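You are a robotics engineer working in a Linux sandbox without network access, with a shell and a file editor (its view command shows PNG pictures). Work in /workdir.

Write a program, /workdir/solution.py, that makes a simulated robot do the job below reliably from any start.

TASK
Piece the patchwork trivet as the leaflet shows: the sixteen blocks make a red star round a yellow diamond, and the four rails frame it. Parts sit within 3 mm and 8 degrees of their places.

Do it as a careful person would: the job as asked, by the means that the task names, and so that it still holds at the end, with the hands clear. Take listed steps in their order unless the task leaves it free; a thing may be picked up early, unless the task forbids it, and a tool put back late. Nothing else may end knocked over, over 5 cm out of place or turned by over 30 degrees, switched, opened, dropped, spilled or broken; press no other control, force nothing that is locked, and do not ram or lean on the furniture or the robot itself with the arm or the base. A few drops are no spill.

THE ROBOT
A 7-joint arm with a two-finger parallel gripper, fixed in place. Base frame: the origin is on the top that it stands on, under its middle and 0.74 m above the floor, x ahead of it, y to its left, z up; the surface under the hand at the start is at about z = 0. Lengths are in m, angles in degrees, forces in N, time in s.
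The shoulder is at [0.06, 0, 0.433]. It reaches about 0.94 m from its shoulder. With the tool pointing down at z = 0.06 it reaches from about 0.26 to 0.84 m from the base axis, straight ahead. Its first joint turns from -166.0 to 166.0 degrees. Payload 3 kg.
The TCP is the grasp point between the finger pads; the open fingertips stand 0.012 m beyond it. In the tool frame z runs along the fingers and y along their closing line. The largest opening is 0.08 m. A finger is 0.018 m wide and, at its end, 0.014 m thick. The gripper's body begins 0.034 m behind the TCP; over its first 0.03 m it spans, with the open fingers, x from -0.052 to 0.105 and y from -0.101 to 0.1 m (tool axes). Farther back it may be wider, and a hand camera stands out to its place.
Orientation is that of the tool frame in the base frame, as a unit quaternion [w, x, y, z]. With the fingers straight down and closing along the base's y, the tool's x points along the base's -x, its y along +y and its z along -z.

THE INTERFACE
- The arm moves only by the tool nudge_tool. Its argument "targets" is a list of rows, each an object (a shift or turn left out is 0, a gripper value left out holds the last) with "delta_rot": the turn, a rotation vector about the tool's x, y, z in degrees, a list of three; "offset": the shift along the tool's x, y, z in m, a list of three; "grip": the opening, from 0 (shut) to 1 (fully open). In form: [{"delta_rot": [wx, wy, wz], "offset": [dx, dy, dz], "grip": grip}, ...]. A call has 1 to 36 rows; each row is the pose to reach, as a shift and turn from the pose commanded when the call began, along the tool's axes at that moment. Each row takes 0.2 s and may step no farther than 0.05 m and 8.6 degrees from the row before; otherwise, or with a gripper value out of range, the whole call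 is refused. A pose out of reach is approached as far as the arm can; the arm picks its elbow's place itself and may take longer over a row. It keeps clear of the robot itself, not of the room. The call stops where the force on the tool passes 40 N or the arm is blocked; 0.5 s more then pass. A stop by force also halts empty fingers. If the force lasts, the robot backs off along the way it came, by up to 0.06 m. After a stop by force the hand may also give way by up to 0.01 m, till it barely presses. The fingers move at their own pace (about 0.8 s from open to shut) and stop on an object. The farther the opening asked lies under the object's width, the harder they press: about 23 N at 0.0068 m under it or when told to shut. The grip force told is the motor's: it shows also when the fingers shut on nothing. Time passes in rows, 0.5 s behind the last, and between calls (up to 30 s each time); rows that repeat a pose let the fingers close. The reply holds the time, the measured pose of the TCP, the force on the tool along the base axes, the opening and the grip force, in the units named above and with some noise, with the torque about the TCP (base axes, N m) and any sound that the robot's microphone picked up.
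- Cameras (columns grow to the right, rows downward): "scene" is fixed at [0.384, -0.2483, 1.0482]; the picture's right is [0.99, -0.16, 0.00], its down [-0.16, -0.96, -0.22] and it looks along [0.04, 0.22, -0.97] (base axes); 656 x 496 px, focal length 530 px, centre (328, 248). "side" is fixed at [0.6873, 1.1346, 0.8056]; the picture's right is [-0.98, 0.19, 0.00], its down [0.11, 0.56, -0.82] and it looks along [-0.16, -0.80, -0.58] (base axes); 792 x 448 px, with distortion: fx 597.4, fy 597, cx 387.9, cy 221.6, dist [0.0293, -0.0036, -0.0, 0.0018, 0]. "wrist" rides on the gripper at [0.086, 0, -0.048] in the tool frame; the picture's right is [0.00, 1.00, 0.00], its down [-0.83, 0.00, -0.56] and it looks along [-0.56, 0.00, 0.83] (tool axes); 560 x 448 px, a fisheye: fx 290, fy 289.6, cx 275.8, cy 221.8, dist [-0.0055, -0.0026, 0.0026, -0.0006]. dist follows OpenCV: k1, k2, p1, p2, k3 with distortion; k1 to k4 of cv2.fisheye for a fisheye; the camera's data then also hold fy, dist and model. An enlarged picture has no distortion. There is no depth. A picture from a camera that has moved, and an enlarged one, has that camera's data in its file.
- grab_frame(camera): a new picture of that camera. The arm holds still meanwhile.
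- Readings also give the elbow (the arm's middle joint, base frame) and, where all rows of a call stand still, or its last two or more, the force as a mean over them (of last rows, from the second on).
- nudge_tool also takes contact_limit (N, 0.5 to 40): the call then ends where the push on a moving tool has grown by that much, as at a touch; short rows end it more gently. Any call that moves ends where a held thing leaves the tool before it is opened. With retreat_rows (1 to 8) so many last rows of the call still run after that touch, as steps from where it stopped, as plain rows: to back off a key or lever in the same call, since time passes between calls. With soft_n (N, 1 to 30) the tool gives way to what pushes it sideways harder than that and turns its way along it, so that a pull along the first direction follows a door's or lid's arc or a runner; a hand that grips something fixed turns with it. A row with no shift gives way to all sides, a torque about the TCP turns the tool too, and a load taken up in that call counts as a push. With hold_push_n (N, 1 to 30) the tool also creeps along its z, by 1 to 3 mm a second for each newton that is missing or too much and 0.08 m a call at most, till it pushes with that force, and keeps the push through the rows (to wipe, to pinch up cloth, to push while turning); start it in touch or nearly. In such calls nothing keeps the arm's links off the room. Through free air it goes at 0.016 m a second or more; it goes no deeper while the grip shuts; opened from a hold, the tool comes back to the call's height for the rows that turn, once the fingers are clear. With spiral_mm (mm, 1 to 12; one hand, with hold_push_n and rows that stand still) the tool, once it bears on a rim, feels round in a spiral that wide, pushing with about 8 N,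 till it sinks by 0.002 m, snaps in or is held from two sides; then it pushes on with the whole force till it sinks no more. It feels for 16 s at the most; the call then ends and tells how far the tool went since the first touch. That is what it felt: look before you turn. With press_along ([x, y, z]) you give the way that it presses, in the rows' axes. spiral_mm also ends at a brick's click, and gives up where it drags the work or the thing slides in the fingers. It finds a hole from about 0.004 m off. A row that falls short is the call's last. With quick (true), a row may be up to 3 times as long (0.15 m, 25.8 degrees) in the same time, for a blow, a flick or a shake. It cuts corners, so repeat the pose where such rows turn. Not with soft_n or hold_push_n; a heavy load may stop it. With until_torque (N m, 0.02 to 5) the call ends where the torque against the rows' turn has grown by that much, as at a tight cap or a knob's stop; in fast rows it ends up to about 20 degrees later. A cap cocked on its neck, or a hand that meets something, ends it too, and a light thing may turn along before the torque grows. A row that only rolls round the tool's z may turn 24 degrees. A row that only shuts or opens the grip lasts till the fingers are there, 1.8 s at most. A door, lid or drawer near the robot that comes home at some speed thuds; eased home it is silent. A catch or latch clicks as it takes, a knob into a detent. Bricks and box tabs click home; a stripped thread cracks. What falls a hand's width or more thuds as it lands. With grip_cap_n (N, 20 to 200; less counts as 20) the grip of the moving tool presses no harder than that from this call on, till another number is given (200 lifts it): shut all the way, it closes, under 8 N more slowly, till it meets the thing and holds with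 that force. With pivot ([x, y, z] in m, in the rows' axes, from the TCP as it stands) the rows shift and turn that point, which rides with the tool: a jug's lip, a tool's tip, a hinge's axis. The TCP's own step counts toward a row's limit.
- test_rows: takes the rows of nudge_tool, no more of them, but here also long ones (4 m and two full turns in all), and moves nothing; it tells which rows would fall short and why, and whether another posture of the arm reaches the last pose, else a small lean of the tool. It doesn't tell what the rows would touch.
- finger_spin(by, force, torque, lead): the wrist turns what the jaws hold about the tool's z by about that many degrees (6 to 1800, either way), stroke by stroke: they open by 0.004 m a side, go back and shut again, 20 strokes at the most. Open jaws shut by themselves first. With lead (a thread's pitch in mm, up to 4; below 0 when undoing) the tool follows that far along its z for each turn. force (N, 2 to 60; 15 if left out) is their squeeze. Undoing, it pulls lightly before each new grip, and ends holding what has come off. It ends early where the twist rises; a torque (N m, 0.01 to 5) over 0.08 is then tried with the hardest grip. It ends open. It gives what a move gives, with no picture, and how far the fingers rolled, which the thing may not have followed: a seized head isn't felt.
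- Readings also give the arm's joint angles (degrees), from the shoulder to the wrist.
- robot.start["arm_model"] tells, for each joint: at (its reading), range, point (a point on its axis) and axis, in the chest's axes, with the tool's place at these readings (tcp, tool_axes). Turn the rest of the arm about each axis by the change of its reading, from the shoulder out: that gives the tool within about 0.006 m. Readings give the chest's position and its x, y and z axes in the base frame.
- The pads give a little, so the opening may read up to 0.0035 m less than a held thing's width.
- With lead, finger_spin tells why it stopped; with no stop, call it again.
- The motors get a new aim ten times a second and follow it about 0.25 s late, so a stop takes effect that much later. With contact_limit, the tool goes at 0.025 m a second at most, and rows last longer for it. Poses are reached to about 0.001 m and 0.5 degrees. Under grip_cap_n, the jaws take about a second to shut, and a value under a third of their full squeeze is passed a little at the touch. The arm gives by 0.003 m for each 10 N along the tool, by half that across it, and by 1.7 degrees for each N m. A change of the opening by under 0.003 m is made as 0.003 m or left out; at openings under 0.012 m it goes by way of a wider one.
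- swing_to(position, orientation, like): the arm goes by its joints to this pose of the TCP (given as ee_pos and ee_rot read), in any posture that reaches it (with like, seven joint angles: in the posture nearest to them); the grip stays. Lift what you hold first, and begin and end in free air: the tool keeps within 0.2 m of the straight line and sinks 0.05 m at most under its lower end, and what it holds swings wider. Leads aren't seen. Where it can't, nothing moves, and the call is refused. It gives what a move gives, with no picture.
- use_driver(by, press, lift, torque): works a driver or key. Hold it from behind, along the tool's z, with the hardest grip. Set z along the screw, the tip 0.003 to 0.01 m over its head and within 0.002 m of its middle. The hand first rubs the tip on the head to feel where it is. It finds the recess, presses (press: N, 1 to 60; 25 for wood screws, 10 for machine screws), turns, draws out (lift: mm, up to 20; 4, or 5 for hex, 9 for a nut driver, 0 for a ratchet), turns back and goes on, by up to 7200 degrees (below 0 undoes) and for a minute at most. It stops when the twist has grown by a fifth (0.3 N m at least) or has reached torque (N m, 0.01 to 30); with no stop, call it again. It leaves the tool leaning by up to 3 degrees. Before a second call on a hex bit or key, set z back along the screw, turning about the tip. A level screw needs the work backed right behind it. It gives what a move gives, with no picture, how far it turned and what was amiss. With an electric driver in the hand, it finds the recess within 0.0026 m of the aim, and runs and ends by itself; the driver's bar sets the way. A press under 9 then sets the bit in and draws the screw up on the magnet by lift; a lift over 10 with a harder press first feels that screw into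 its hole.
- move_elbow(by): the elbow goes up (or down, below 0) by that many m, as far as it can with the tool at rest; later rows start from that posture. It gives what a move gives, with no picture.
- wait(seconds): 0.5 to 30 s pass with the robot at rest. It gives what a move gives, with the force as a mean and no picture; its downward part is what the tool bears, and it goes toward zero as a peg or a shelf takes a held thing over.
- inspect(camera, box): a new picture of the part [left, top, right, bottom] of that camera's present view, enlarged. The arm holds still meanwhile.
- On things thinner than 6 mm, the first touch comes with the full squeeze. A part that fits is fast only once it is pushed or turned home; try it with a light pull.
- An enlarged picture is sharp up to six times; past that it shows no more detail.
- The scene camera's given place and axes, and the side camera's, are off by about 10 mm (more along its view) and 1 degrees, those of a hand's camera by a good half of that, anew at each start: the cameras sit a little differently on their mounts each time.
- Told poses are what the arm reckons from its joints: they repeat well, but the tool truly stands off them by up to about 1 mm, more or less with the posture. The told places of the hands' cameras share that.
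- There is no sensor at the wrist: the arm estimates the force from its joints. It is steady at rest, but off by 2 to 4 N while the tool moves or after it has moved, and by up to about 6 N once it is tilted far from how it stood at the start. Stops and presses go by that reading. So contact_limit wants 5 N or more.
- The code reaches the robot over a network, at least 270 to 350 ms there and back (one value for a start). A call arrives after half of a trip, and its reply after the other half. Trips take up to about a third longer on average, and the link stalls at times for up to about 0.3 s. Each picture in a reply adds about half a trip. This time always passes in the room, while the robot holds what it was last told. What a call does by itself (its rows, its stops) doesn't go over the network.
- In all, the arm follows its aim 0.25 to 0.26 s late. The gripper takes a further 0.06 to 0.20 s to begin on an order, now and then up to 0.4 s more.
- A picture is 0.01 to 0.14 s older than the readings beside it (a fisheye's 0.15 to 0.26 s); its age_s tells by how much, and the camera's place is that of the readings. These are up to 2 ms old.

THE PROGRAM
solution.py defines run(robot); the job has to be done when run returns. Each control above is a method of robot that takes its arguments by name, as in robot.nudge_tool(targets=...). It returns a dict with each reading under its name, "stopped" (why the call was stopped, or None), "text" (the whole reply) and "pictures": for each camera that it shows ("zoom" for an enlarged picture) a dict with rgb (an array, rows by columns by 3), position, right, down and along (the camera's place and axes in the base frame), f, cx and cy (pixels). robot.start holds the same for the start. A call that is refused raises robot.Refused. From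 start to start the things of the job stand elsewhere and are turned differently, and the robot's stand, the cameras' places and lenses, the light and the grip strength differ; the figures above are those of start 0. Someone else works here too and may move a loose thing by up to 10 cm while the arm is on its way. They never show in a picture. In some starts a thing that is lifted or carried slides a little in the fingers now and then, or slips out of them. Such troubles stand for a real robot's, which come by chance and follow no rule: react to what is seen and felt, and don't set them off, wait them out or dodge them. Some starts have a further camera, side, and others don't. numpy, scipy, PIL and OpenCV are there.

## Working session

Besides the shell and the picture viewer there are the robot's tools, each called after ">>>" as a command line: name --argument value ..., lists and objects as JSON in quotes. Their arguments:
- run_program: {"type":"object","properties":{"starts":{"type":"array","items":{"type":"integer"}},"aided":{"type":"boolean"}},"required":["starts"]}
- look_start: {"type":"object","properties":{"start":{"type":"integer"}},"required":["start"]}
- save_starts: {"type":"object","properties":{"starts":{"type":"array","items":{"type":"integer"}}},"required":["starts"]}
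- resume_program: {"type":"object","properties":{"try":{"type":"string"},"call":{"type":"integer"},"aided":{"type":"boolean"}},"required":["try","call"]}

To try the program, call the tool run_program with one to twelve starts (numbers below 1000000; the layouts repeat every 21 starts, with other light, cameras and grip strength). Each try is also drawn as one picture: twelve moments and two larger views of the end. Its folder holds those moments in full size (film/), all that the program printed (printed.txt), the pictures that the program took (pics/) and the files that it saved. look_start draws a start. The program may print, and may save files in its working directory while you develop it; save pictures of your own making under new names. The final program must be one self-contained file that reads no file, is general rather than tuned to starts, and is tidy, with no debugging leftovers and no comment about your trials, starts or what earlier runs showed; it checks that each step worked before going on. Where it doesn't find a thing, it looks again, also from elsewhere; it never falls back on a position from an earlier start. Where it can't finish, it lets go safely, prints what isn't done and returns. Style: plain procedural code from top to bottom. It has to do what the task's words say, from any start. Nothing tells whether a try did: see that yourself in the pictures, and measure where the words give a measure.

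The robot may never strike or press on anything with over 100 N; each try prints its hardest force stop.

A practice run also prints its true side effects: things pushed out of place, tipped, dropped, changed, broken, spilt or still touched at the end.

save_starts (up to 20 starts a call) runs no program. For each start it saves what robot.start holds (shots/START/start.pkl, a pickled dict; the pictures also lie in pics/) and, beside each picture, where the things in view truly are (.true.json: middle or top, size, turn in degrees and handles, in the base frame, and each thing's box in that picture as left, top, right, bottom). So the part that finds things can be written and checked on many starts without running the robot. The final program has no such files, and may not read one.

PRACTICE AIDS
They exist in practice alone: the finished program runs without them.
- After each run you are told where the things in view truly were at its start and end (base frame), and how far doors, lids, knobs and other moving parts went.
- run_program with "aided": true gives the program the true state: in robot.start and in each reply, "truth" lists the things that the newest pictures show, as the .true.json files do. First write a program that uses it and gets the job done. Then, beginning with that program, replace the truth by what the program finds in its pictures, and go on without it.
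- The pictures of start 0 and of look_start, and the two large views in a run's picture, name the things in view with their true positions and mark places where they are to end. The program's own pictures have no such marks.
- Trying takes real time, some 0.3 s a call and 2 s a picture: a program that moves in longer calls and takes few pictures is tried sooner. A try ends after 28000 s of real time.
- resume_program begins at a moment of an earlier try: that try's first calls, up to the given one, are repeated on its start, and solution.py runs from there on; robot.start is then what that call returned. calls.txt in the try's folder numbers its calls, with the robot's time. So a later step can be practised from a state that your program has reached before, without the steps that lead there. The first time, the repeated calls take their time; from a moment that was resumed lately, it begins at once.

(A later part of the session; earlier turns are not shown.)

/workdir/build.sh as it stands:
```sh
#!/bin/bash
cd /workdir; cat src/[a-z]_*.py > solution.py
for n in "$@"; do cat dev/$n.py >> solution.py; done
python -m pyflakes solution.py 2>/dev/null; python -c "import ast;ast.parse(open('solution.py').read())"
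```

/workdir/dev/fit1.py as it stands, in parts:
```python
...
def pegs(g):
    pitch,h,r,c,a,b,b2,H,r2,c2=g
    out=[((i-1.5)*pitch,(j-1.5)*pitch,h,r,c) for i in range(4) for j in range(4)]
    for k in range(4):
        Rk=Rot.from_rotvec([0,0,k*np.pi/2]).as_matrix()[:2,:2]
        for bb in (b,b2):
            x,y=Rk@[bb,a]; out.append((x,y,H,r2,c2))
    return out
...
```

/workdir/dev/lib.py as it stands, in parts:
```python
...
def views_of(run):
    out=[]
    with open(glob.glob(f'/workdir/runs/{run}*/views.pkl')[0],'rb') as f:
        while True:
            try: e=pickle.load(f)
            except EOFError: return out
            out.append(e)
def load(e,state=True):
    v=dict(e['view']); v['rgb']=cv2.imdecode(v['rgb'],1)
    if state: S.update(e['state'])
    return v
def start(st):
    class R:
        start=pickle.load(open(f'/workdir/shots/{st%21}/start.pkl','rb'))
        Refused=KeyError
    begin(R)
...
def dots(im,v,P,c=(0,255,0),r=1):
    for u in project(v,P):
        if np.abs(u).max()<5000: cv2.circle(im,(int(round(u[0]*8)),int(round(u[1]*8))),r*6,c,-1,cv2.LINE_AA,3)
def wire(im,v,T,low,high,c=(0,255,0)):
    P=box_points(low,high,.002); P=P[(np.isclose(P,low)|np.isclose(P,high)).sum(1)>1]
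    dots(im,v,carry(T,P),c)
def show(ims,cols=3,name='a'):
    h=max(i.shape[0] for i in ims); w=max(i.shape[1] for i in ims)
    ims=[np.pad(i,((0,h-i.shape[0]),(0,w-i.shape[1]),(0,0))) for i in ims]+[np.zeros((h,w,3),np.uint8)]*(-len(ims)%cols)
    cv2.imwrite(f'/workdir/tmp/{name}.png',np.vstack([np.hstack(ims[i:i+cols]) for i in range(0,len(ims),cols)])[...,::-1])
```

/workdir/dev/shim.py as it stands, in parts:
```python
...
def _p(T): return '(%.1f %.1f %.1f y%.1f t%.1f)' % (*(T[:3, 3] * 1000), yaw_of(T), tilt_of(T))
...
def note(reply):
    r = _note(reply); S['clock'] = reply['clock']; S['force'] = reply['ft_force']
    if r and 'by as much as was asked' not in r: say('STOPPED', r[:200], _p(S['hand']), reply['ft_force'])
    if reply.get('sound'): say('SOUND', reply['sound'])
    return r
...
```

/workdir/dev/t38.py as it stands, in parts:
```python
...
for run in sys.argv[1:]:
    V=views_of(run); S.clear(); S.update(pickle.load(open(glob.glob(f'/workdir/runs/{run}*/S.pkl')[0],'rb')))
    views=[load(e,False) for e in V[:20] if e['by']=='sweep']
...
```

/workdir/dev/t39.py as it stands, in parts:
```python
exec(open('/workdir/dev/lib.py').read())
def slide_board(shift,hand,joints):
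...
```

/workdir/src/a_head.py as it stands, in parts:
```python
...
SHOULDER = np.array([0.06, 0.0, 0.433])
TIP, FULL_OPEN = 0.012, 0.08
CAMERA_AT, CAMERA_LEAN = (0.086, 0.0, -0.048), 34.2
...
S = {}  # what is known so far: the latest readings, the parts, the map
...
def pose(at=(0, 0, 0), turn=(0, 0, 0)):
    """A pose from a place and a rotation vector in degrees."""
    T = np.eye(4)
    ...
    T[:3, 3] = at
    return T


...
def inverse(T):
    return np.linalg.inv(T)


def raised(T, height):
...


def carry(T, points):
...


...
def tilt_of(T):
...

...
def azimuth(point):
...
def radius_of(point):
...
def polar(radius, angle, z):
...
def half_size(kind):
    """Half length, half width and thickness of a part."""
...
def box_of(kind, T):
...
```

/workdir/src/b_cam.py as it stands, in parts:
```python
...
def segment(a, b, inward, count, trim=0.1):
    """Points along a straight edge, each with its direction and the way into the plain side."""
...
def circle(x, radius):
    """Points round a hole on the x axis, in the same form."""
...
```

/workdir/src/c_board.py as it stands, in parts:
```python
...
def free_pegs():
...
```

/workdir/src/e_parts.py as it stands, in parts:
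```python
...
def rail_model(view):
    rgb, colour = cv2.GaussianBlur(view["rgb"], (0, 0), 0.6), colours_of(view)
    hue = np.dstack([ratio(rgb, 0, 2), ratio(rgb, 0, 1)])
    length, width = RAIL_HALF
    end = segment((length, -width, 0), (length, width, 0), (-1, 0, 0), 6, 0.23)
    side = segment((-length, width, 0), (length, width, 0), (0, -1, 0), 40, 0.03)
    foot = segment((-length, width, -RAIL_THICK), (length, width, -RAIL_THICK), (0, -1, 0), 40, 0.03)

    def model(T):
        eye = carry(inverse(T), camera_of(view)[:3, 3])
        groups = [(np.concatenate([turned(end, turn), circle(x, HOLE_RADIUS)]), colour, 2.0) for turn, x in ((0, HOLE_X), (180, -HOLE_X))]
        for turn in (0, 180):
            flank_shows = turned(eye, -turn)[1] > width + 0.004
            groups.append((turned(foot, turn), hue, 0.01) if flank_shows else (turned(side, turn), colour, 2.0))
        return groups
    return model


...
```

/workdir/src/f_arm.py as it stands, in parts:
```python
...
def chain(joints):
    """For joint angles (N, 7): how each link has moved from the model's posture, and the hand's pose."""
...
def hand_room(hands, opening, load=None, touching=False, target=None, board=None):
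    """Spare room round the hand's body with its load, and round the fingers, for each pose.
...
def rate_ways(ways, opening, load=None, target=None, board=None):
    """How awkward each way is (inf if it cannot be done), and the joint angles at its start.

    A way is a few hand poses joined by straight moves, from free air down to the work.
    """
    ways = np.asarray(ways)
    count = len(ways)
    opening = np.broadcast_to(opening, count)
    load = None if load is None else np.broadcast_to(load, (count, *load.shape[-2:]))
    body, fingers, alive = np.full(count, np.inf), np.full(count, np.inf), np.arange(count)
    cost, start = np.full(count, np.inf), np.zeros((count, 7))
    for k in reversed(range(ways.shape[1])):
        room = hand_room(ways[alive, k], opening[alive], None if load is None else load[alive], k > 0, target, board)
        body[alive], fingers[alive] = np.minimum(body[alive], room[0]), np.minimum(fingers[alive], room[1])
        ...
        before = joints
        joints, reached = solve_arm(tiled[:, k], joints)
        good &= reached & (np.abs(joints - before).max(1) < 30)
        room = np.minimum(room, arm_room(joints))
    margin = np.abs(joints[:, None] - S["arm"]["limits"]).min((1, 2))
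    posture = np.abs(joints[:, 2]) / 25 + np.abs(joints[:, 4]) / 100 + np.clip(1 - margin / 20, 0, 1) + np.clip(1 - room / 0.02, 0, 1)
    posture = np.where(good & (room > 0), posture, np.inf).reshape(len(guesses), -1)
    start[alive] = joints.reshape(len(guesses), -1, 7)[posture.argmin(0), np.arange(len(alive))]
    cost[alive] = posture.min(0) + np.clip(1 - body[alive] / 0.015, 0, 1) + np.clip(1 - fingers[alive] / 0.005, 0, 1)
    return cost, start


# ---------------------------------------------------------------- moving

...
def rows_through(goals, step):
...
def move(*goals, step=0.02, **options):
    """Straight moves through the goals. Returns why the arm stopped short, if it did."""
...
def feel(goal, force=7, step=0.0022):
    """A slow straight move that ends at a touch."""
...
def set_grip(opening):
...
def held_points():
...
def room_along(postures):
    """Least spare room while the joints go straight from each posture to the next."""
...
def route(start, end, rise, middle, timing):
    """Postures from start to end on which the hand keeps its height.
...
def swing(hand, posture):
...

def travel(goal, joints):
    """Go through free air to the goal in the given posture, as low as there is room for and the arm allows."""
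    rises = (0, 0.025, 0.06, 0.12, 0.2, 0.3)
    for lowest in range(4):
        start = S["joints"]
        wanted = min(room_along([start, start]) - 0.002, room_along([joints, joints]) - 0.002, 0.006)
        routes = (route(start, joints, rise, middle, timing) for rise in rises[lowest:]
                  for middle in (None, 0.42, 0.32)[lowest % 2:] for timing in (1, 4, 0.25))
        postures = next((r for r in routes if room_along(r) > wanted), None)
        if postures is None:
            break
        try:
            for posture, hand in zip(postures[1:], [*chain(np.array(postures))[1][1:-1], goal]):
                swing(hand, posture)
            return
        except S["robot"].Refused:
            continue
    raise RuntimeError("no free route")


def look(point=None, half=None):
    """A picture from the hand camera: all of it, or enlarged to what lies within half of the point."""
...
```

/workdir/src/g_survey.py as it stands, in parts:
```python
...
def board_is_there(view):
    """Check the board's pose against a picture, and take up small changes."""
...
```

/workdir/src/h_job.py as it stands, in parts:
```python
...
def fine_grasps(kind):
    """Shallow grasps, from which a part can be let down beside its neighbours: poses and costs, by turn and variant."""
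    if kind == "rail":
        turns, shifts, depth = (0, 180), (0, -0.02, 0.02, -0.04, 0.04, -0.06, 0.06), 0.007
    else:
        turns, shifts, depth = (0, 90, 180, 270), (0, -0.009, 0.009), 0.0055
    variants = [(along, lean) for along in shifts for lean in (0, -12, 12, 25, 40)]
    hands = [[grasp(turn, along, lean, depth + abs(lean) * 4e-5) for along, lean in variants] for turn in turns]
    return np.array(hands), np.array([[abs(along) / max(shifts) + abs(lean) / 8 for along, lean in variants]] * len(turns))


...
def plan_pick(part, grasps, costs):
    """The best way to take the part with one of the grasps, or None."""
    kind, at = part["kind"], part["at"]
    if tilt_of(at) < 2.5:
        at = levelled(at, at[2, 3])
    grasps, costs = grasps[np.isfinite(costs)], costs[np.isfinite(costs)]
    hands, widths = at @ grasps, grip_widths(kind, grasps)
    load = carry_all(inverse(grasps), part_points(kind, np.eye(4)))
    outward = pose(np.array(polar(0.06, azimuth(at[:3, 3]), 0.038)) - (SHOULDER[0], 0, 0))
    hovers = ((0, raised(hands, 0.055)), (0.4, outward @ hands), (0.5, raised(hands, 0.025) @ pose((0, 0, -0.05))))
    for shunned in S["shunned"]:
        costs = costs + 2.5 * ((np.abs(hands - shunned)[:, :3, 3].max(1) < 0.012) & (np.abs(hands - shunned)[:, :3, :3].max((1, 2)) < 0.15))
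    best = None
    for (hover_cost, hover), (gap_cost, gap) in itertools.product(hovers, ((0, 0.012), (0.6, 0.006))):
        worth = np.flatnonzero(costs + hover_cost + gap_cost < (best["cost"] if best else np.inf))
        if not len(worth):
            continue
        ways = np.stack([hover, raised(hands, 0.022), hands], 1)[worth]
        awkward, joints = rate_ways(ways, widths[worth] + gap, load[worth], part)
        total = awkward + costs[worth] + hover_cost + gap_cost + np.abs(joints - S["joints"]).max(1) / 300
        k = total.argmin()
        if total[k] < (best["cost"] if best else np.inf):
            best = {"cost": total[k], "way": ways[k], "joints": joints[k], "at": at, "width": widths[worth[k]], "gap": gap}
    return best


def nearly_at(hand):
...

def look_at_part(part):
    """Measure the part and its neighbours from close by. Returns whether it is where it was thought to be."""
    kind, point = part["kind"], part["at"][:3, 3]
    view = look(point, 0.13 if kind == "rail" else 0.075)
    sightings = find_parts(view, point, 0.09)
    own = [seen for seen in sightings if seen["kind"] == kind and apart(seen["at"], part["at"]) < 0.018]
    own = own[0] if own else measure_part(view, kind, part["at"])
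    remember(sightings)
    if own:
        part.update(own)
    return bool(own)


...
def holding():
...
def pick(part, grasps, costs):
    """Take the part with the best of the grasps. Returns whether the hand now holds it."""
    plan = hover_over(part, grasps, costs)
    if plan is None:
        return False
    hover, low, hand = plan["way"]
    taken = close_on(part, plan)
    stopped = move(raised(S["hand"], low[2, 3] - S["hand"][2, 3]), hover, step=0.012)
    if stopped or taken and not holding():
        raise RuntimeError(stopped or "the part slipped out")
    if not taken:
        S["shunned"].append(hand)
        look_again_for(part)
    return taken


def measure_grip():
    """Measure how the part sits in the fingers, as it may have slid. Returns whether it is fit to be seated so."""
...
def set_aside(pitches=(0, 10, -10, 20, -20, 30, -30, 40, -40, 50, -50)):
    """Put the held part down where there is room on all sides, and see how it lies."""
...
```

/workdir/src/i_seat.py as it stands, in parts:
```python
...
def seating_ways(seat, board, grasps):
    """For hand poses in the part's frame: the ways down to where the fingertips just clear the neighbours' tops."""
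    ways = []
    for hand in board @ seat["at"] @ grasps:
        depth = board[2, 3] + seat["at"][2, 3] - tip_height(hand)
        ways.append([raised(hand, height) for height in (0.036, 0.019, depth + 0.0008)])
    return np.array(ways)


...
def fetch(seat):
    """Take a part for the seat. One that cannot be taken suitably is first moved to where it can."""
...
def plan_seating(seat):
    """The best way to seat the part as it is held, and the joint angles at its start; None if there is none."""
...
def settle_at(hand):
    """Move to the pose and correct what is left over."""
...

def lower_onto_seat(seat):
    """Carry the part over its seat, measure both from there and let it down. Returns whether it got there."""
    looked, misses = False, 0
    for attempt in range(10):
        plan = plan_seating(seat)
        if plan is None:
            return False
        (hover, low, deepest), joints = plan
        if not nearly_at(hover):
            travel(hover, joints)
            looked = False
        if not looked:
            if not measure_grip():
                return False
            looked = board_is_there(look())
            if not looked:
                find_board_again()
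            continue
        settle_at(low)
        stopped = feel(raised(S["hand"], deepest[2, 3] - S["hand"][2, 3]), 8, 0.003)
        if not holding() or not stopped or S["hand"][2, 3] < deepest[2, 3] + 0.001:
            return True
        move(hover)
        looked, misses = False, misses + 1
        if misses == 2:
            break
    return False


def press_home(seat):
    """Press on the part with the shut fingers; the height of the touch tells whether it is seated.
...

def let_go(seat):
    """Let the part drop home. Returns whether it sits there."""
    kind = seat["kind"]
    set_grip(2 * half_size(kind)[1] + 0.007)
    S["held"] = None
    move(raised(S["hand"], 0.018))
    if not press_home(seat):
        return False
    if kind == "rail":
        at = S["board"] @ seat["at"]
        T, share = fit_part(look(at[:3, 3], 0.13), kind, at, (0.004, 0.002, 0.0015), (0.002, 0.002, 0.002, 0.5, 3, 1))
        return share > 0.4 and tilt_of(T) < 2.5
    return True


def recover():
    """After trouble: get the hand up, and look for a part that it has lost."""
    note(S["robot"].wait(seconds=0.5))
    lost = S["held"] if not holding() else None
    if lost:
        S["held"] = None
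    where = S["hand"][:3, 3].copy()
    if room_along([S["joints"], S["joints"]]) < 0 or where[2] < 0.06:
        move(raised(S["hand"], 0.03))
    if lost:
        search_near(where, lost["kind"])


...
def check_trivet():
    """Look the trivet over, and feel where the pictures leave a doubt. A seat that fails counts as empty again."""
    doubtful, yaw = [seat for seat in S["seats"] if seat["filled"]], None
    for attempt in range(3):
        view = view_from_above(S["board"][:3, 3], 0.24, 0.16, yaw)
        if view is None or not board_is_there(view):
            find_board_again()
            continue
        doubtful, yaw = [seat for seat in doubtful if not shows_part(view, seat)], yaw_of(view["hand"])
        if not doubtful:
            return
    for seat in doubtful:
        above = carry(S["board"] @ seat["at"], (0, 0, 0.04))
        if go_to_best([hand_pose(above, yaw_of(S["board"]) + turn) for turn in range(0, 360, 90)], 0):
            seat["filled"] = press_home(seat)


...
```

```bash
cd /workdir && sed -n '/=========., 16/,/v115/p' runs/017_start25/out.txt | grep -v "measure_grip (\|pick (\|close_on" | cut -c1-150; cat > dev/t40.py <<'E'
exec(open('/workdir/dev/lib.py').read())
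run=sys.argv[1]; V=views_of(run); S.update(pickle.load(open(glob.glob(f'/workdir/runs/{run}*/S.pkl')[0],'rb')))
ims=[]
for n in map(int,sys.argv[2:]):
    v=load(V[n]); im=v['rgb'].copy(); h=S['held']
    if h: wire(im,v,*box_of(h['kind'],v['hand']@h['at']))
    for at,(r,hh,c) in free_pegs(): dots(im,v,carry(S['board'],circle(0,r-c)[:,0]+(*at,hh)),(255,0,255))
    im=cv2.resize(im,None,fx=520/im.shape[1],fy=520/im.shape[1]); cv2.putText(im,str(n),(5,25),0,.8,(255,255,0),2)
    ims.append(im)
show(ims)
E
python dev/t40.py 017_start25 86 87 102 104 115 117
```

```text
 859|  794 fill ('=========', 16, 'rail')
 860|  794 make_room [np.float64(inf), np.float64(0.8), np.float64(0.8), np.float64(0.8)]
 865|  794 slide_board (array([-26.2,  23.4,   0. ]), '(523.8 174.9 27.8 y-66.0 t0.0)')
 873|  803 board_is_there -> (True, 'v76', '(537.6 48.7 11.8 y-132.3 t0.0)')
 914|  818 find_board_again 
 925|  826 board_is_there -> (True, 'v79', '(516.5 72.2 11.8 y-129.8 t0.0)')
 925|  826 find_board_again -> (516.5 72.2 11.8 y-129.8 t0.0)
 925|  826 make_room -> (516.5 72.2 11.8 y-129.8 t0.0)
 930|  831 look_at_part -> (True, 'v80', '(322.9 -100.9 22.5 y-43.0 t0.0)', '0.13')
 941|  845 pick -> (True, 0.0209, '(378.8 -121.8 65.9 y137.1 t0.3)', '(0.5 0.0 5.7 r[   0.   -0. -180.])')
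 947|  848 measure_grip -> (True, 'v81', '(0.5 -0.2 6.3 r[  0.8  -0.  179.8])')
 948|  848 board_is_there -> (True, 'v82', '(516.6 71.0 11.8 y-129.5 t0.0)')
 954|  853 lower_onto_seat -> (True, '(604.4 14.4 40.2 y-129.6 t1.0)', '(-0.4 0.2 8.0 y179.8 t0.5)')
 968|  861 touch_down -> 25.9
 972|  862 let_go -> (np.True_, 'v83')
 972|  862 fill ('=========', 17, 'rail')
 977|  868 look_at_part -> (True, 'v84', '(288.0 -138.3 22.0 y-42.9 t6.3)', '0.10')
 988|  881 pick -> (True, 0.0213, '(353.6 -183.3 65.6 y137.1 t6.4)', '(20.5 0.0 4.9 r[  -0.    0. -180.])')
 994|  886 measure_grip -> (True, 'v85', '(13.5 0.1 8.3 r[  -0.3    0.  -179.8])')
 996|  886 board_is_there -> (True, 'v86', '(516.7 71.1 11.8 y-129.6 t0.0)')
1004|  891 measure_grip -> (True, 'v87', '(12.9 0.1 8.1 r[   0.5    0.  -179.7])')
1005|  891 board_is_there -> (True, 'v88', '(516.7 70.9 11.8 y-129.5 t0.0)')
1013|  897 lower_onto_seat -> (False, '(583.4 148.5 70.0 y140.3 t0.5)', '(0.4 -1.3 35.9 y0.1 t0.2)')
1013|  897 set_aside (583.4 148.5 70.0 y140.3 t0.5)
1026|  909 set_aside -> ('(452.2 251.8 76.4 y-150.6 t0.4)', 'rail', '(441.1 245.7 13.1 y29.7 t0.0)')
1029|  911 look_at_part -> (False, 'v89', '(441.1 245.7 13.1 y29.7 t0.0)', '1.00')
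1029|  911 search_near (('rail',), array([441.1, 245.7,  13.1]))
1032|  914 search_near -> ('v90', ['rail(435.9 241.5 17.7 y-150.4 t0.0)'])
1032|  914 pick -> (False, 0.0, '(441.9 245.9 189.4 y-150.0 t20.0)', None)
1036|  918 look_at_part -> (True, 'v91', '(435.6 241.7 14.0 y-150.5 t0.0)', '0.15')
1038|  920 look_at_part -> (True, 'v92', '(435.2 241.3 15.3 y-150.5 t0.0)', '0.20')
1047|  932 pick -> (True, 0.0213, '(417.8 231.2 75.7 y-150.6 t0.2)', '(-19.8 -0.0 5.0 r[ 0.  0. -0.])')
1050|  935 measure_grip -> (True, 'v93', '(-20.0 -0.1 5.7 r[0.1 0.6 0.3])')
1052|  935 board_is_there -> (True, 'v94', '(516.8 71.8 11.8 y-129.5 t0.0)')
1059|  943 lower_onto_seat -> (True, '(559.1 172.0 38.5 y140.3 t0.6)', '(0.0 0.3 6.8 y-179.9 t0.1)')
1068|  950 touch_down -> 25.7
1071|  951 let_go -> (np.True_, 'v95')
1071|  951 fill ('=========', 18, 'rail')
1077|  957 look_at_part -> (True, 'v96', '(255.7 -178.0 19.9 y-42.9 t0.0)', '0.09')
1086|  970 pick -> (True, 0.0213, '(300.2 -218.7 63.4 y137.1 t0.0)', '(-0.0 0.0 5.3 r[  -0.   -0. -180.])')
1091|  975 measure_grip -> (True, 'v97', '(3.5 -0.2 5.8 r[  0.6  -0.2 179.9])')
1092|  975 board_is_there -> (True, 'v98', '(516.6 72.0 11.8 y-129.8 t0.0)')
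1101|  982 measure_grip -> (True, 'v99', '(3.5 -0.2 5.8 r[  1.1  -0.3 179.8])')
1102|  982 board_is_there -> (True, 'v100', '(516.7 72.0 11.8 y-129.8 t0.0)')
1105|  986 lower_onto_seat -> (True, '(432.1 132.9 38.4 y-129.8 t0.3)', '(0.4 0.0 6.8 y-0.3 t0.6)')
1116|  994 touch_down -> 25.7
1120|  996 let_go -> (np.True_, 'v101')
1120|  996 fill ('=========', 19, 'rail')
1125| 1001 look_at_part -> (True, 'v102', '(223.6 -215.9 17.8 y-42.9 t0.0)', '0.09')
1133| 1014 pick -> (True, 0.0209, '(274.3 -277.6 61.0 y137.1 t0.3)', '(20.2 -0.0 5.9 r[   0.   -0. -180.])')
1137| 1016 measure_grip -> (True, 'v103', '(22.4 -0.2 6.8 r[  0.3  -0.  179.9])')
1138| 1016 board_is_there -> (True, 'v104', '(516.4 72.2 11.8 y-129.8 t0.0)')
1150| 1025 measure_grip -> (True, 'v105', '(23.5 -0.2 6.7 r[  0.3  -0.1 179.9])')
1151| 1025 board_is_there -> (True, 'v106', '(516.4 72.3 11.8 y-129.7 t0.0)')
1161| 1034 lower_onto_seat -> (False, '(475.7 -28.8 68.3 y140.4 t0.1)', '(1.3 0.3 35.8 y-179.9 t0.1)')
1161| 1034 set_aside (475.7 -28.8 68.3 y140.4 t0.1)
1171| 1047 set_aside -> ('(461.4 259.2 81.7 y-150.1 t0.2)', 'rail', '(441.8 247.3 19.8 y29.9 t0.0)')
1174| 1049 look_at_part -> (True, 'v107', '(441.5 247.3 18.7 y30.0 t0.0)', '0.16')
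1182| 1061 pick -> (True, 0.0213, '(441.6 246.3 78.3 y-150.1 t0.2)', '(0.1 0.0 5.4 r[  -0.   -0. -180.])')
1185| 1064 measure_grip -> (True, 'v108', '(1.7 -0.2 9.3 r[  4.   -0.1 179.9])')
1187| 1064 board_is_there -> (True, 'v109', '(516.3 72.2 11.8 y-129.8 t0.0)')
1199| 1070 measure_grip -> (True, 'v110', '(-1.8 -0.2 9.0 r[  9.9  -0.  179.7])')
1200| 1070 board_is_there -> (True, 'v111', '(516.1 72.1 11.8 y-129.7 t0.0)')
1209| 1078 lower_onto_seat -> (False, '(457.3 -14.9 70.6 y140.2 t6.2)', '(-0.1 1.0 35.7 y179.9 t0.2)')
1209| 1078 set_aside (457.3 -14.9 70.6 y140.2 t6.2)
1220| 1090 set_aside -> ('(440.1 247.1 81.9 y-150.1 t6.3)', 'rail', '(441.4 247.5 17.2 y29.9 t0.0)')
1223| 1092 look_at_part -> (True, 'v112', '(437.2 246.1 12.6 y30.1 t0.0)', '0.19')
1231| 1104 pick -> (True, 0.0209, '(436.5 245.6 72.7 y-149.9 t0.3)', '(0.2 0.0 5.4 r[  -0.   -0. -180.])')
1235| 1106 measure_grip -> (True, 'v113', '(-4.3 -0.4 6.1 r[  4.2  -0.1 179.6])')
1236| 1106 board_is_there -> (True, 'v114', '(516.0 72.1 11.8 y-129.7 t0.0)')
1241| 1110 lower_onto_seat -> (True, '(455.3 -11.4 40.3 y140.4 t2.3)', '(0.4 -0.4 8.2 y179.7 t0.5)')
1259| 1118 touch_down -> 25.5
1265| 1120 let_go -> (np.False_, 'v115')
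```

View /workdir/tmp/a.png

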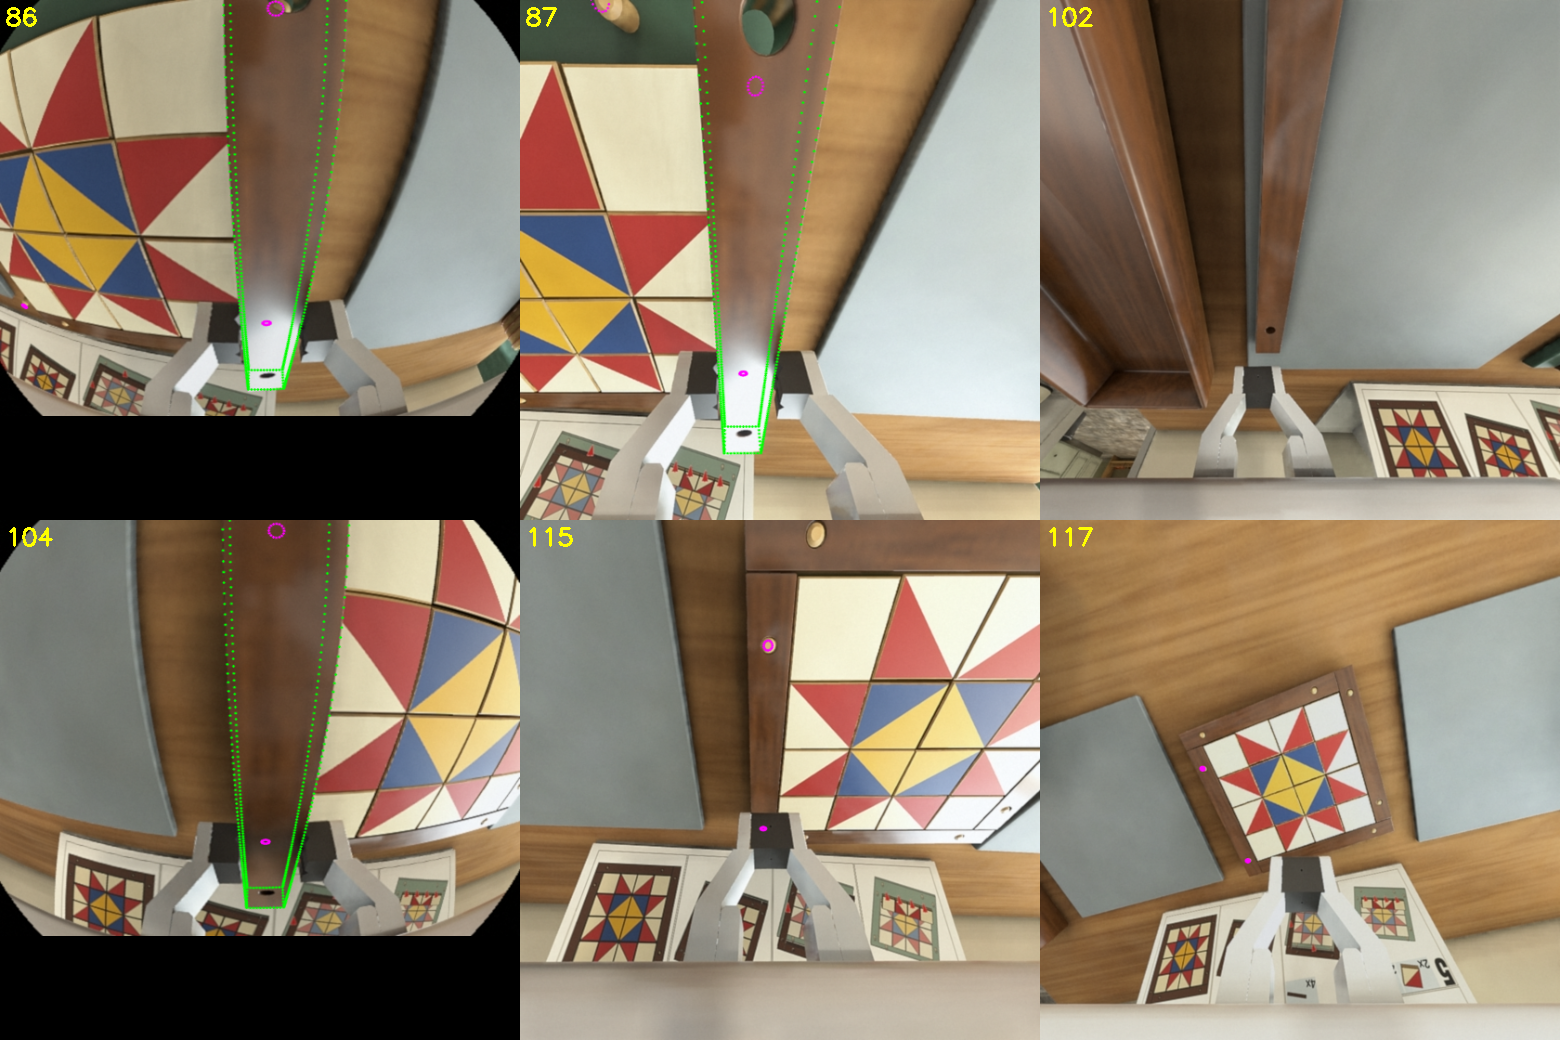

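```bash
cd /workdir && head -3 runs/017_start25/calls.txt; awk '$0 ~ / (88[6-9]|89[0-7]|106[4-9]|107[0-8])\.[0-9]/' runs/017_start25/calls.txt | cut -c1-200 | head -40; python dev/t40.py 017_start25 108 109 110 113 99 93
```

```text
1 0.9 s nudge_tool
2 1.2 s grab_frame
3 5.0 s swing_to
551 886.0 s inspect
552 886.9 s grab_frame
553 888.2 s nudge_tool
554 889.9 s nudge_tool
555 891.3 s nudge_tool
556 891.7 s inspect
557 892.6 s grab_frame
558 893.8 s nudge_tool
559 895.5 s nudge_tool
560 897.1 s nudge_tool
671 1064.7 s grab_frame
672 1066.0 s nudge_tool
673 1068.3 s nudge_tool
674 1069.6 s nudge_tool
675 1070.0 s inspect
676 1070.9 s grab_frame
677 1072.4 s nudge_tool
678 1073.4 s nudge_tool
679 1074.5 s nudge_tool
680 1075.5 s nudge_tool
681 1077.2 s nudge_tool
682 1078.5 s nudge_tool
```

View /workdir/tmp/a.png

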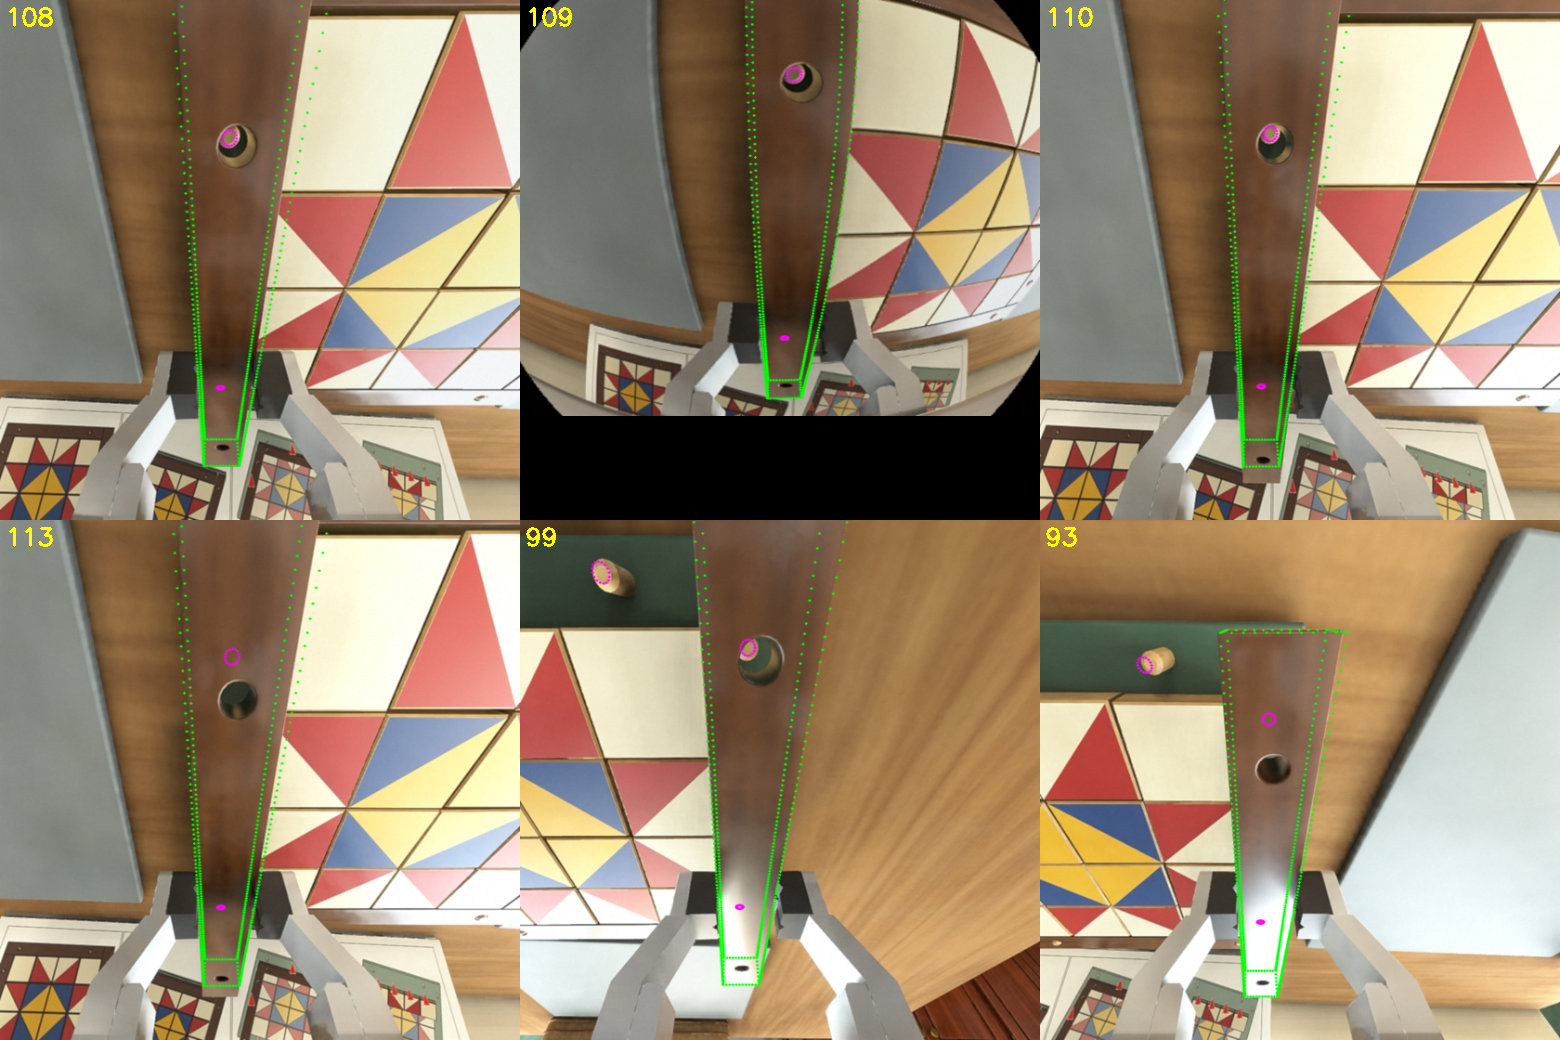

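```bash
cd /workdir && awk '$2>72 && $2<107' runs/017_start28/calls.txt | tr '\n' ';'; cat > dev/e9.py <<'E'

def run(robot):
    S.update(_pk.load(open('/workdir/runs/017_start28/S.pkl', 'rb')), robot=robot)
    f = open('/workdir/runs/017_start28/views.pkl', 'rb')
    for i in range(22): e = _pk.load(f)
    S.update(e['state'])
    note(robot.start); print(robot.start['text'][:900])
    print(_p(S['hand']), S['joints'])
    out = np.array(polar(0.06, azimuth(S['hand'][:3, 3]), 0.016)) - (SHOULDER[0], 0, 0)
    for name, shift in (('out', out), ('up', (0, 0, 0.03))):
        print(name, robot.test_rows(targets=rows_through([pose(shift) @ S['hand']], 0.012))['text'][:500])
    r = robot.nudge_tool(targets=rows_through([pose(out) @ S['hand']], 0.012)); note(r); print(r['text'][:600]); print(_p(S['hand']), S['joints'])
    r = robot.nudge_tool(targets=rows_through([pose(out) @ S['hand']], 0.012)); note(r); print(r['text'][:600]); print(_p(S['hand']), S['joints'])
E
grep -c . runs/017_start28/calls.txt; ./build.sh shim e9
```

```text
48 73.3 s nudge_tool;49 88.6 s swing_to;50 90.2 s swing_to;51 90.6 s inspect;52 92.2 s test_rows;53 94.4 s nudge_tool;54 96.3 s nudge_tool;55 97.5 s nudge_tool;56 99.4 s nudge_tool;57 101.3 s nudge_tool;58 103.3 s nudge_tool;59 104.7 s nudge_tool;317
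```

>>> resume_program --try "017_start28" --call 59

```text
start 28: the program ran to its end; ended at 110 s after 4 calls; force stops 0; side effects: qt block22 is still touched; picture: runs/018_start28/film.png
truly, at the start (base frame, m): trivet backboard middle [0.416, -0.055, 0.013], turned -133.0 degrees; cream quilt block middle [0.708, 0.208, 0.015], turned 133.0 degrees; red and cream quilt block middle [0.527, 0.306, 0.013], turned 140.0 degrees; red and cream quilt block middle [0.656, 0.262, 0.015], turned 135.0 degrees; cream quilt block middle [0.535, 0.143, 0.015], turned -133.0 degrees; red and cream quilt block middle [0.599, 0.106, 0.015], turned -53.0 degrees; blue and yellow quilt block middle [0.226, -0.121, 0.015], turned -39.0 degrees; blue and yellow quilt block middle [0.77, 0.145, 0.015], turned 163.0 degrees; red and cream quilt block middle [0.593, 0.225, 0.015], turned -36.0 degrees; red and cream quilt block middle [0.632, 0.165, 0.015], turned -132.0 degrees; blue and yellow quilt block middle [0.282, -0.171, 0.015], turned 49.0 degrees; blue and yellow quilt block middle [0.174, -0.041, 0.015], turned 42.0 degrees; red and cream quilt block middle [0.613, 0.014, 0.015], turned 122.0 degrees; cream quilt block middle [0.338, -0.22, 0.015], turned 138.0 degrees; red and cream quilt block middle [0.554, 0.058, 0.015], turned -58.0 degrees; red and cream quilt block middle [0.49, 0.395, 0.007], turned 133.0 degrees
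truly, at the end (base frame, m): trivet backboard middle [0.416, -0.055, 0.013], turned -133.0 degrees; cream quilt block middle [0.708, 0.208, 0.015], turned 133.0 degrees; red and cream quilt block middle [0.527, 0.306, 0.013], turned 140.0 degrees; red and cream quilt block middle [0.656, 0.262, 0.015], turned 135.0 degrees; cream quilt block middle [0.535, 0.143, 0.015], turned -133.0 degrees; red and cream quilt block middle [0.599, 0.106, 0.015], turned -53.0 degrees; blue and yellow quilt block middle [0.226, -0.121, 0.015], turned -39.0 degrees; blue and yellow quilt block middle [0.77, 0.145, 0.015], turned 163.0 degrees; red and cream quilt block middle [0.593, 0.225, 0.015], turned -36.0 degrees; red and cream quilt block middle [0.632, 0.165, 0.015], turned -132.0 degrees; blue and yellow quilt block middle [0.282, -0.171, 0.015], turned 49.0 degrees; blue and yellow quilt block middle [0.287, -0.083, 0.065], turned 42.0 degrees; red and cream quilt block middle [0.613, 0.014, 0.015], turned 122.0 degrees; cream quilt block middle [0.338, -0.22, 0.015], turned 138.0 degrees; red and cream quilt block middle [0.554, 0.058, 0.015], turned -58.0 degrees; red and cream quilt block middle [0.49, 0.395, 0.007], turned 133.0 degrees
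clock: 104.7
ee_pos: [0.1767, -0.0414, 0.046]
ee_rot: [-0.422, 0.026, 0.906, 0.014]
ft_force: [-1.2, -0.4, 2.8]
moment: [-0.12, -0.49, 0.06]
grip_width: 0.0628
grasp_force: 23.7
joint angles: [-7.4, 36.6, -3.7, 160.1, -7.0, 33.2, -0.5]
elbow: [0.312, -0.0379, 0.6379]
out of reach, approached as far as the arm can: row 2 (row 2: the arm would meet the robot's body; short by 0.004 m and 0.0 degrees)
joints allow a turn about the tool's z of: [0.0, -40.0]
chest position: [-0.0, -0.0003, 0.4331]
chest axes: [[1.0, 0.0, 0.0], [0.0, 1.0, 0.0], [0.0, 0.0, 1.0]]
(177.6 -42.6 46.1 y176.9 t50.0) [ -7.4  36.6  -3.7 160.1  -7.   33.2  -0.5]
out every row is in reach
up would fall short: row 1, 2, 3 (row 1: the arm would meet the robot's body; short by 0.009 m and 0.0 degrees; no clear posture reaches the last pose from here; it does with the tool turned by [-6.0, 11.0, 8.0] degrees about the base axes)
clock: 107.8
ee_pos: [0.2333, -0.0622, 0.0624]
ee_rot: [-0.422, 0.026, 0.906, 0.014]
ft_force: [-1.1, 0.4, 3.2]
moment: [-0.14, -0.66, 0.12]
grip_width: 0.0628
grasp_force: 24.3
joint angles: [-8.1, 33.0, -4.4, 153.1, -7.0, 43.7, -2.5]
elbow: [0.298, -0.0398, 0.653]
joints allow a turn about the tool's z of: [170.0, -250.0]
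chest position: [-0.0, -0.0003, 0.4331]
chest axes: [[1.0, 0.0, 0.0], [0.0, 1.0, 0.0], [0.0, 0.0, 1.0]]
(234.2 -63.4 62.5 y176.9 t50.0) [ -8.1  33.   -4.4 153.1  -7.   43.7  -2.5]
clock: 109.8
ee_pos: [0.2901, -0.0824, 0.0783]
ee_rot: [-0.422, 0.026, 0.906, 0.015]
ft_force: [-2.1, 1.9, 2.6]
moment: [-0.33, -0.55, 0.17]
grip_width: 0.0628
grasp_force: 23.4
joint angles: [-8.7, 32.2, -4.9, 144.6, -6.8, 52.9, -4.2]
elbow: [0.294, -0.0429, 0.6569]
joints allow a turn about the tool's z of: [170.0, -240.0]
chest position: [-0.0, -0.0003, 0.4331]
chest axes: [[1.0, 0.0, 0.0], [0.0, 1.0, 0.0], [0.0, 0.0, 1.0]]
(291.0 -83.6 78.4 y176.9 t50.0) [ -8.7  32.2  -4.9 144.6  -6.8  52.9  -4.2]
```

```bash
cd /workdir && cat > dev/ed.py <<'E'
def sub(f,a,b,new):
    f='/workdir/'+f; s=open(f).read(); i=s.index(a); j=s.index(b,i) if b else len(s); open(f,'w').write(s[:i]+new+s[j:])
def rep(f,a,b):
    f='/workdir/'+f; s=open(f).read(); assert s.count(a)==1,(f,a,s.count(a)); open(f,'w').write(s.replace(a,b))
E
python - <<'E'
exec(open('/workdir/dev/ed.py').read())
# shunning, in one place
rep('src/h_job.py','''    for shunned in S["shunned"]:
        costs = costs + 2.5 * ((np.abs(hands - shunned)[:, :3, 3].max(1) < 0.012) & (np.abs(hands - shunned)[:, :3, :3].max((1, 2)) < 0.15))
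''','')
rep('src/f_arm.py','''np.clip(1 - fingers[alive] / 0.005, 0, 1)
    return cost, start''','''np.clip(1 - fingers[alive] / 0.005, 0, 1)
    for shunned in S["shunned"]:
        gap = np.abs(ways - shunned)[..., :3, :]
        cost += 2.5 * ((gap[..., 3].max(-1) < 0.012) & (gap[..., :3].max((-2, -1)) < 0.15)).any(1)
    return cost, start''')
rep('src/f_arm.py','''from free air down to the work.
''','''from free air down to the work.
    Poses that have failed before are shunned.
''')
sub('src/f_arm.py','def travel','def look','''def back_off():
    """Leave a cramped place by a short straight move, outwards or upwards. Returns whether there was room for one."""
    outward = np.array(polar(1, azimuth(S["hand"][:3, 3]), 0)) - (SHOULDER[0], 0, 0)
    steps = [(0.06, 0.015), (0.04, 0.04), (0, 0.05), (-0.04, 0.04)]
    for out, up in steps if radius_of(S["hand"][:3, 3]) < 0.4 else steps[::-1]:
        hands = np.array([pose((outward * out + (0, 0, up)) * share) @ S["hand"] for share in (0, 0.25, 0.5, 0.75, 1)])
        room = np.minimum(*hand_room(hands, S["opening"], held_points()))
        if room[1:].min() > min(room[0], 0.002) - 0.001:
            return not move(hands[-1], step=0.012, contact_limit=15)
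    return False


def travel(goal, joints):
    """Go through free air to the goal in the given posture, as low as there is room for and the arm allows."""
    rises = (0, 0.025, 0.06, 0.12, 0.2, 0.3)
    for attempt, lowest in enumerate((0, 1, 0, 2, 3)):
        if attempt in (2, 4):
            back_off()
        start = S["joints"]
        wanted = min(room_along([start, start]) - 0.002, room_along([joints, joints]) - 0.002, 0.006)
        routes = (route(start, joints, rise, middle, timing) for rise in rises[lowest:]
                  for middle in (None, 0.42, 0.32)[lowest % 2:] for timing in (1, 4, 0.25))
        postures = next((r for r in routes if room_along(r) > wanted), None)
        if postures is None:
            continue
        try:
            for posture, hand in zip(postures[1:], [*chain(np.array(postures))[1][1:-1], goal]):
                swing(hand, posture)
            return
        except S["robot"].Refused:
            continue
    S["shunned"].append(goal)
    raise RuntimeError("no free route")


''')
rep('src/h_job.py','''    stopped = move(raised(S["hand"], low[2, 3] - S["hand"][2, 3]), hover, step=0.012)
''','''    stopped = move(raised(S["hand"], low[2, 3] - S["hand"][2, 3]), hover, step=0.012)
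    if not stopped and not nearly_at(hover):
        stopped = move(hover, step=0.012)
''')
# rails: grasps that keep a hole in view
rep('src/h_job.py','(0, -0.02, 0.02, -0.04, 0.04, -0.06, 0.06), 0.007','(0, 0.02, 0.04, 0.06), 0.007')
rep('src/e_parts.py','''    side = segment((-length, width, 0), (length, width, 0), (0, -1, 0), 40, 0.03)''','''    side = segment((-length, width - 0.00015, 0), (length, width - 0.00015, 0), (0, -1, 0), 40, 0.03)''')
rep('src/i_seat.py','''        ways.append([raised(hand, height) for height in (0.036, 0.019, depth + 0.0008)])''','''        ways.append([raised(hand, height) for height in (0.036, 0.022 if seat["kind"] == "rail" else 0.019, depth + 0.0008)])''')
rep('src/i_seat.py','def lower_onto_seat(seat):','''def sink_swaying(height):
    """Let the hand down to this height in small circles, so that the part finds its pegs."""
    shares = np.linspace(0, 1, 36)[1:]
    sway = SWAY * np.interp(shares, (0, 0.1, 0.75, 0.95), (0, 1, 1, 0)) * np.exp(10j * np.pi * shares)
    drop = (height - S["hand"][2, 3]) * shares
    return move(*(pose(shift) @ S["hand"] for shift in zip(sway.real, sway.imag, drop)), contact_limit=12)


def lower_onto_seat(seat):''')
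rep('src/a_head.py','TIP, FULL_OPEN = 0.012, 0.08','TIP, FULL_OPEN, SWAY = 0.012, 0.08, 0.0015')
rep('src/i_seat.py','''        stopped = feel(raised(S["hand"], deepest[2, 3] - S["hand"][2, 3]), 8, 0.003)
''','''        if seat["kind"] == "rail" or misses:
            stopped = sink_swaying(deepest[2, 3])
        else:
            stopped = feel(raised(S["hand"], deepest[2, 3] - S["hand"][2, 3]), 8, 0.003)
''')
sub('src/i_seat.py','def let_go','def recover','''def let_go(seat):
    """Let the part drop home. Returns whether it sits there."""
    set_grip(2 * half_size(seat["kind"])[1] + 0.007)
    S["held"] = None
    move(raised(S["hand"], 0.018))
    return press_home(seat)


''')
rep('src/i_seat.py','above = carry(S["board"] @ seat["at"], (0, 0, 0.04))','above = carry(S["board"] @ seat["at"], (0, 0.005 * (seat["kind"] == "rail"), 0.04))')
E
python -c "
exec(open('/workdir/dev/lib.py').read())
g,c=fine_grasps('rail'); print([_p(inverse(x)) for x in g[0,::5]])"
cat > dev/e10.py <<'E'

def run(robot):
    S.update(_pk.load(open('/workdir/runs/017_start25/S.pkl', 'rb')), robot=robot)
    f = open('/workdir/runs/017_start25/views.pkl', 'rb')
    for i in range(110): e = _pk.load(f)
    S.update(e['state']); note(robot.start)
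    seat = S['seats'][19]
    for mode, dx, dy, yaw in [(m, *d) for d in ((0,0,0), (1.2,0,0), (-1.2,0,0), (0,-1.2,0), (0,1.2,0), (0,0,.7), (0,0,-.7), (2,0,0), (-2,0,0), (0,2,0)) for m in (1, 0)]:
        for k in range(6):
            if not S['held'] or not holding():
                if S['held']: recover()
                fetch(seat); continue
            (hover, low, deepest), joints = plan_seating(seat)
            travel(hover, joints) if not nearly_at(hover) else move(hover)
            if not measure_grip() or tilt_of(S['held']['at']) > 4:
                set_aside(); continue
            board_is_there(look()); break
        (hover, low, deepest), joints = plan_seating(seat)
        at = S['board'] @ seat['at']; err = at @ pose((dx / 1e3, dy / 1e3, 0), (0, 0, yaw)) @ inverse(at)
        settle_at(err @ low); p0 = _p(inverse(at) @ S['hand'] @ S['held']['at']); g0 = S['held']['at'].copy()
        stopped = sink_swaying(deepest[2, 3]) if mode else feel(raised(S["hand"], deepest[2, 3] - S["hand"][2, 3]), 8, 0.003)
        p1 = _p(inverse(at) @ S['hand'] @ S['held']['at']); F = S['force']
        move(raised(S['hand'], 0.028), step=.006)
        if holding(): measure_grip()
        print('sway' if mode else 'plain', (dx, dy, yaw), p0, '->', p1, bool(stopped), F, 'pitch change %.1f' % tilt_of(S['held']['at'] @ inverse(g0)))
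E
./build.sh shim e10
```

```text
['(0.0 -0.0 5.0 y-0.0 t0.0)', '(-20.0 -0.0 5.0 y-0.0 t0.0)', '(-40.0 -0.0 5.0 y-0.0 t0.0)', '(-60.0 -0.0 5.0 y-0.0 t0.0)']
```

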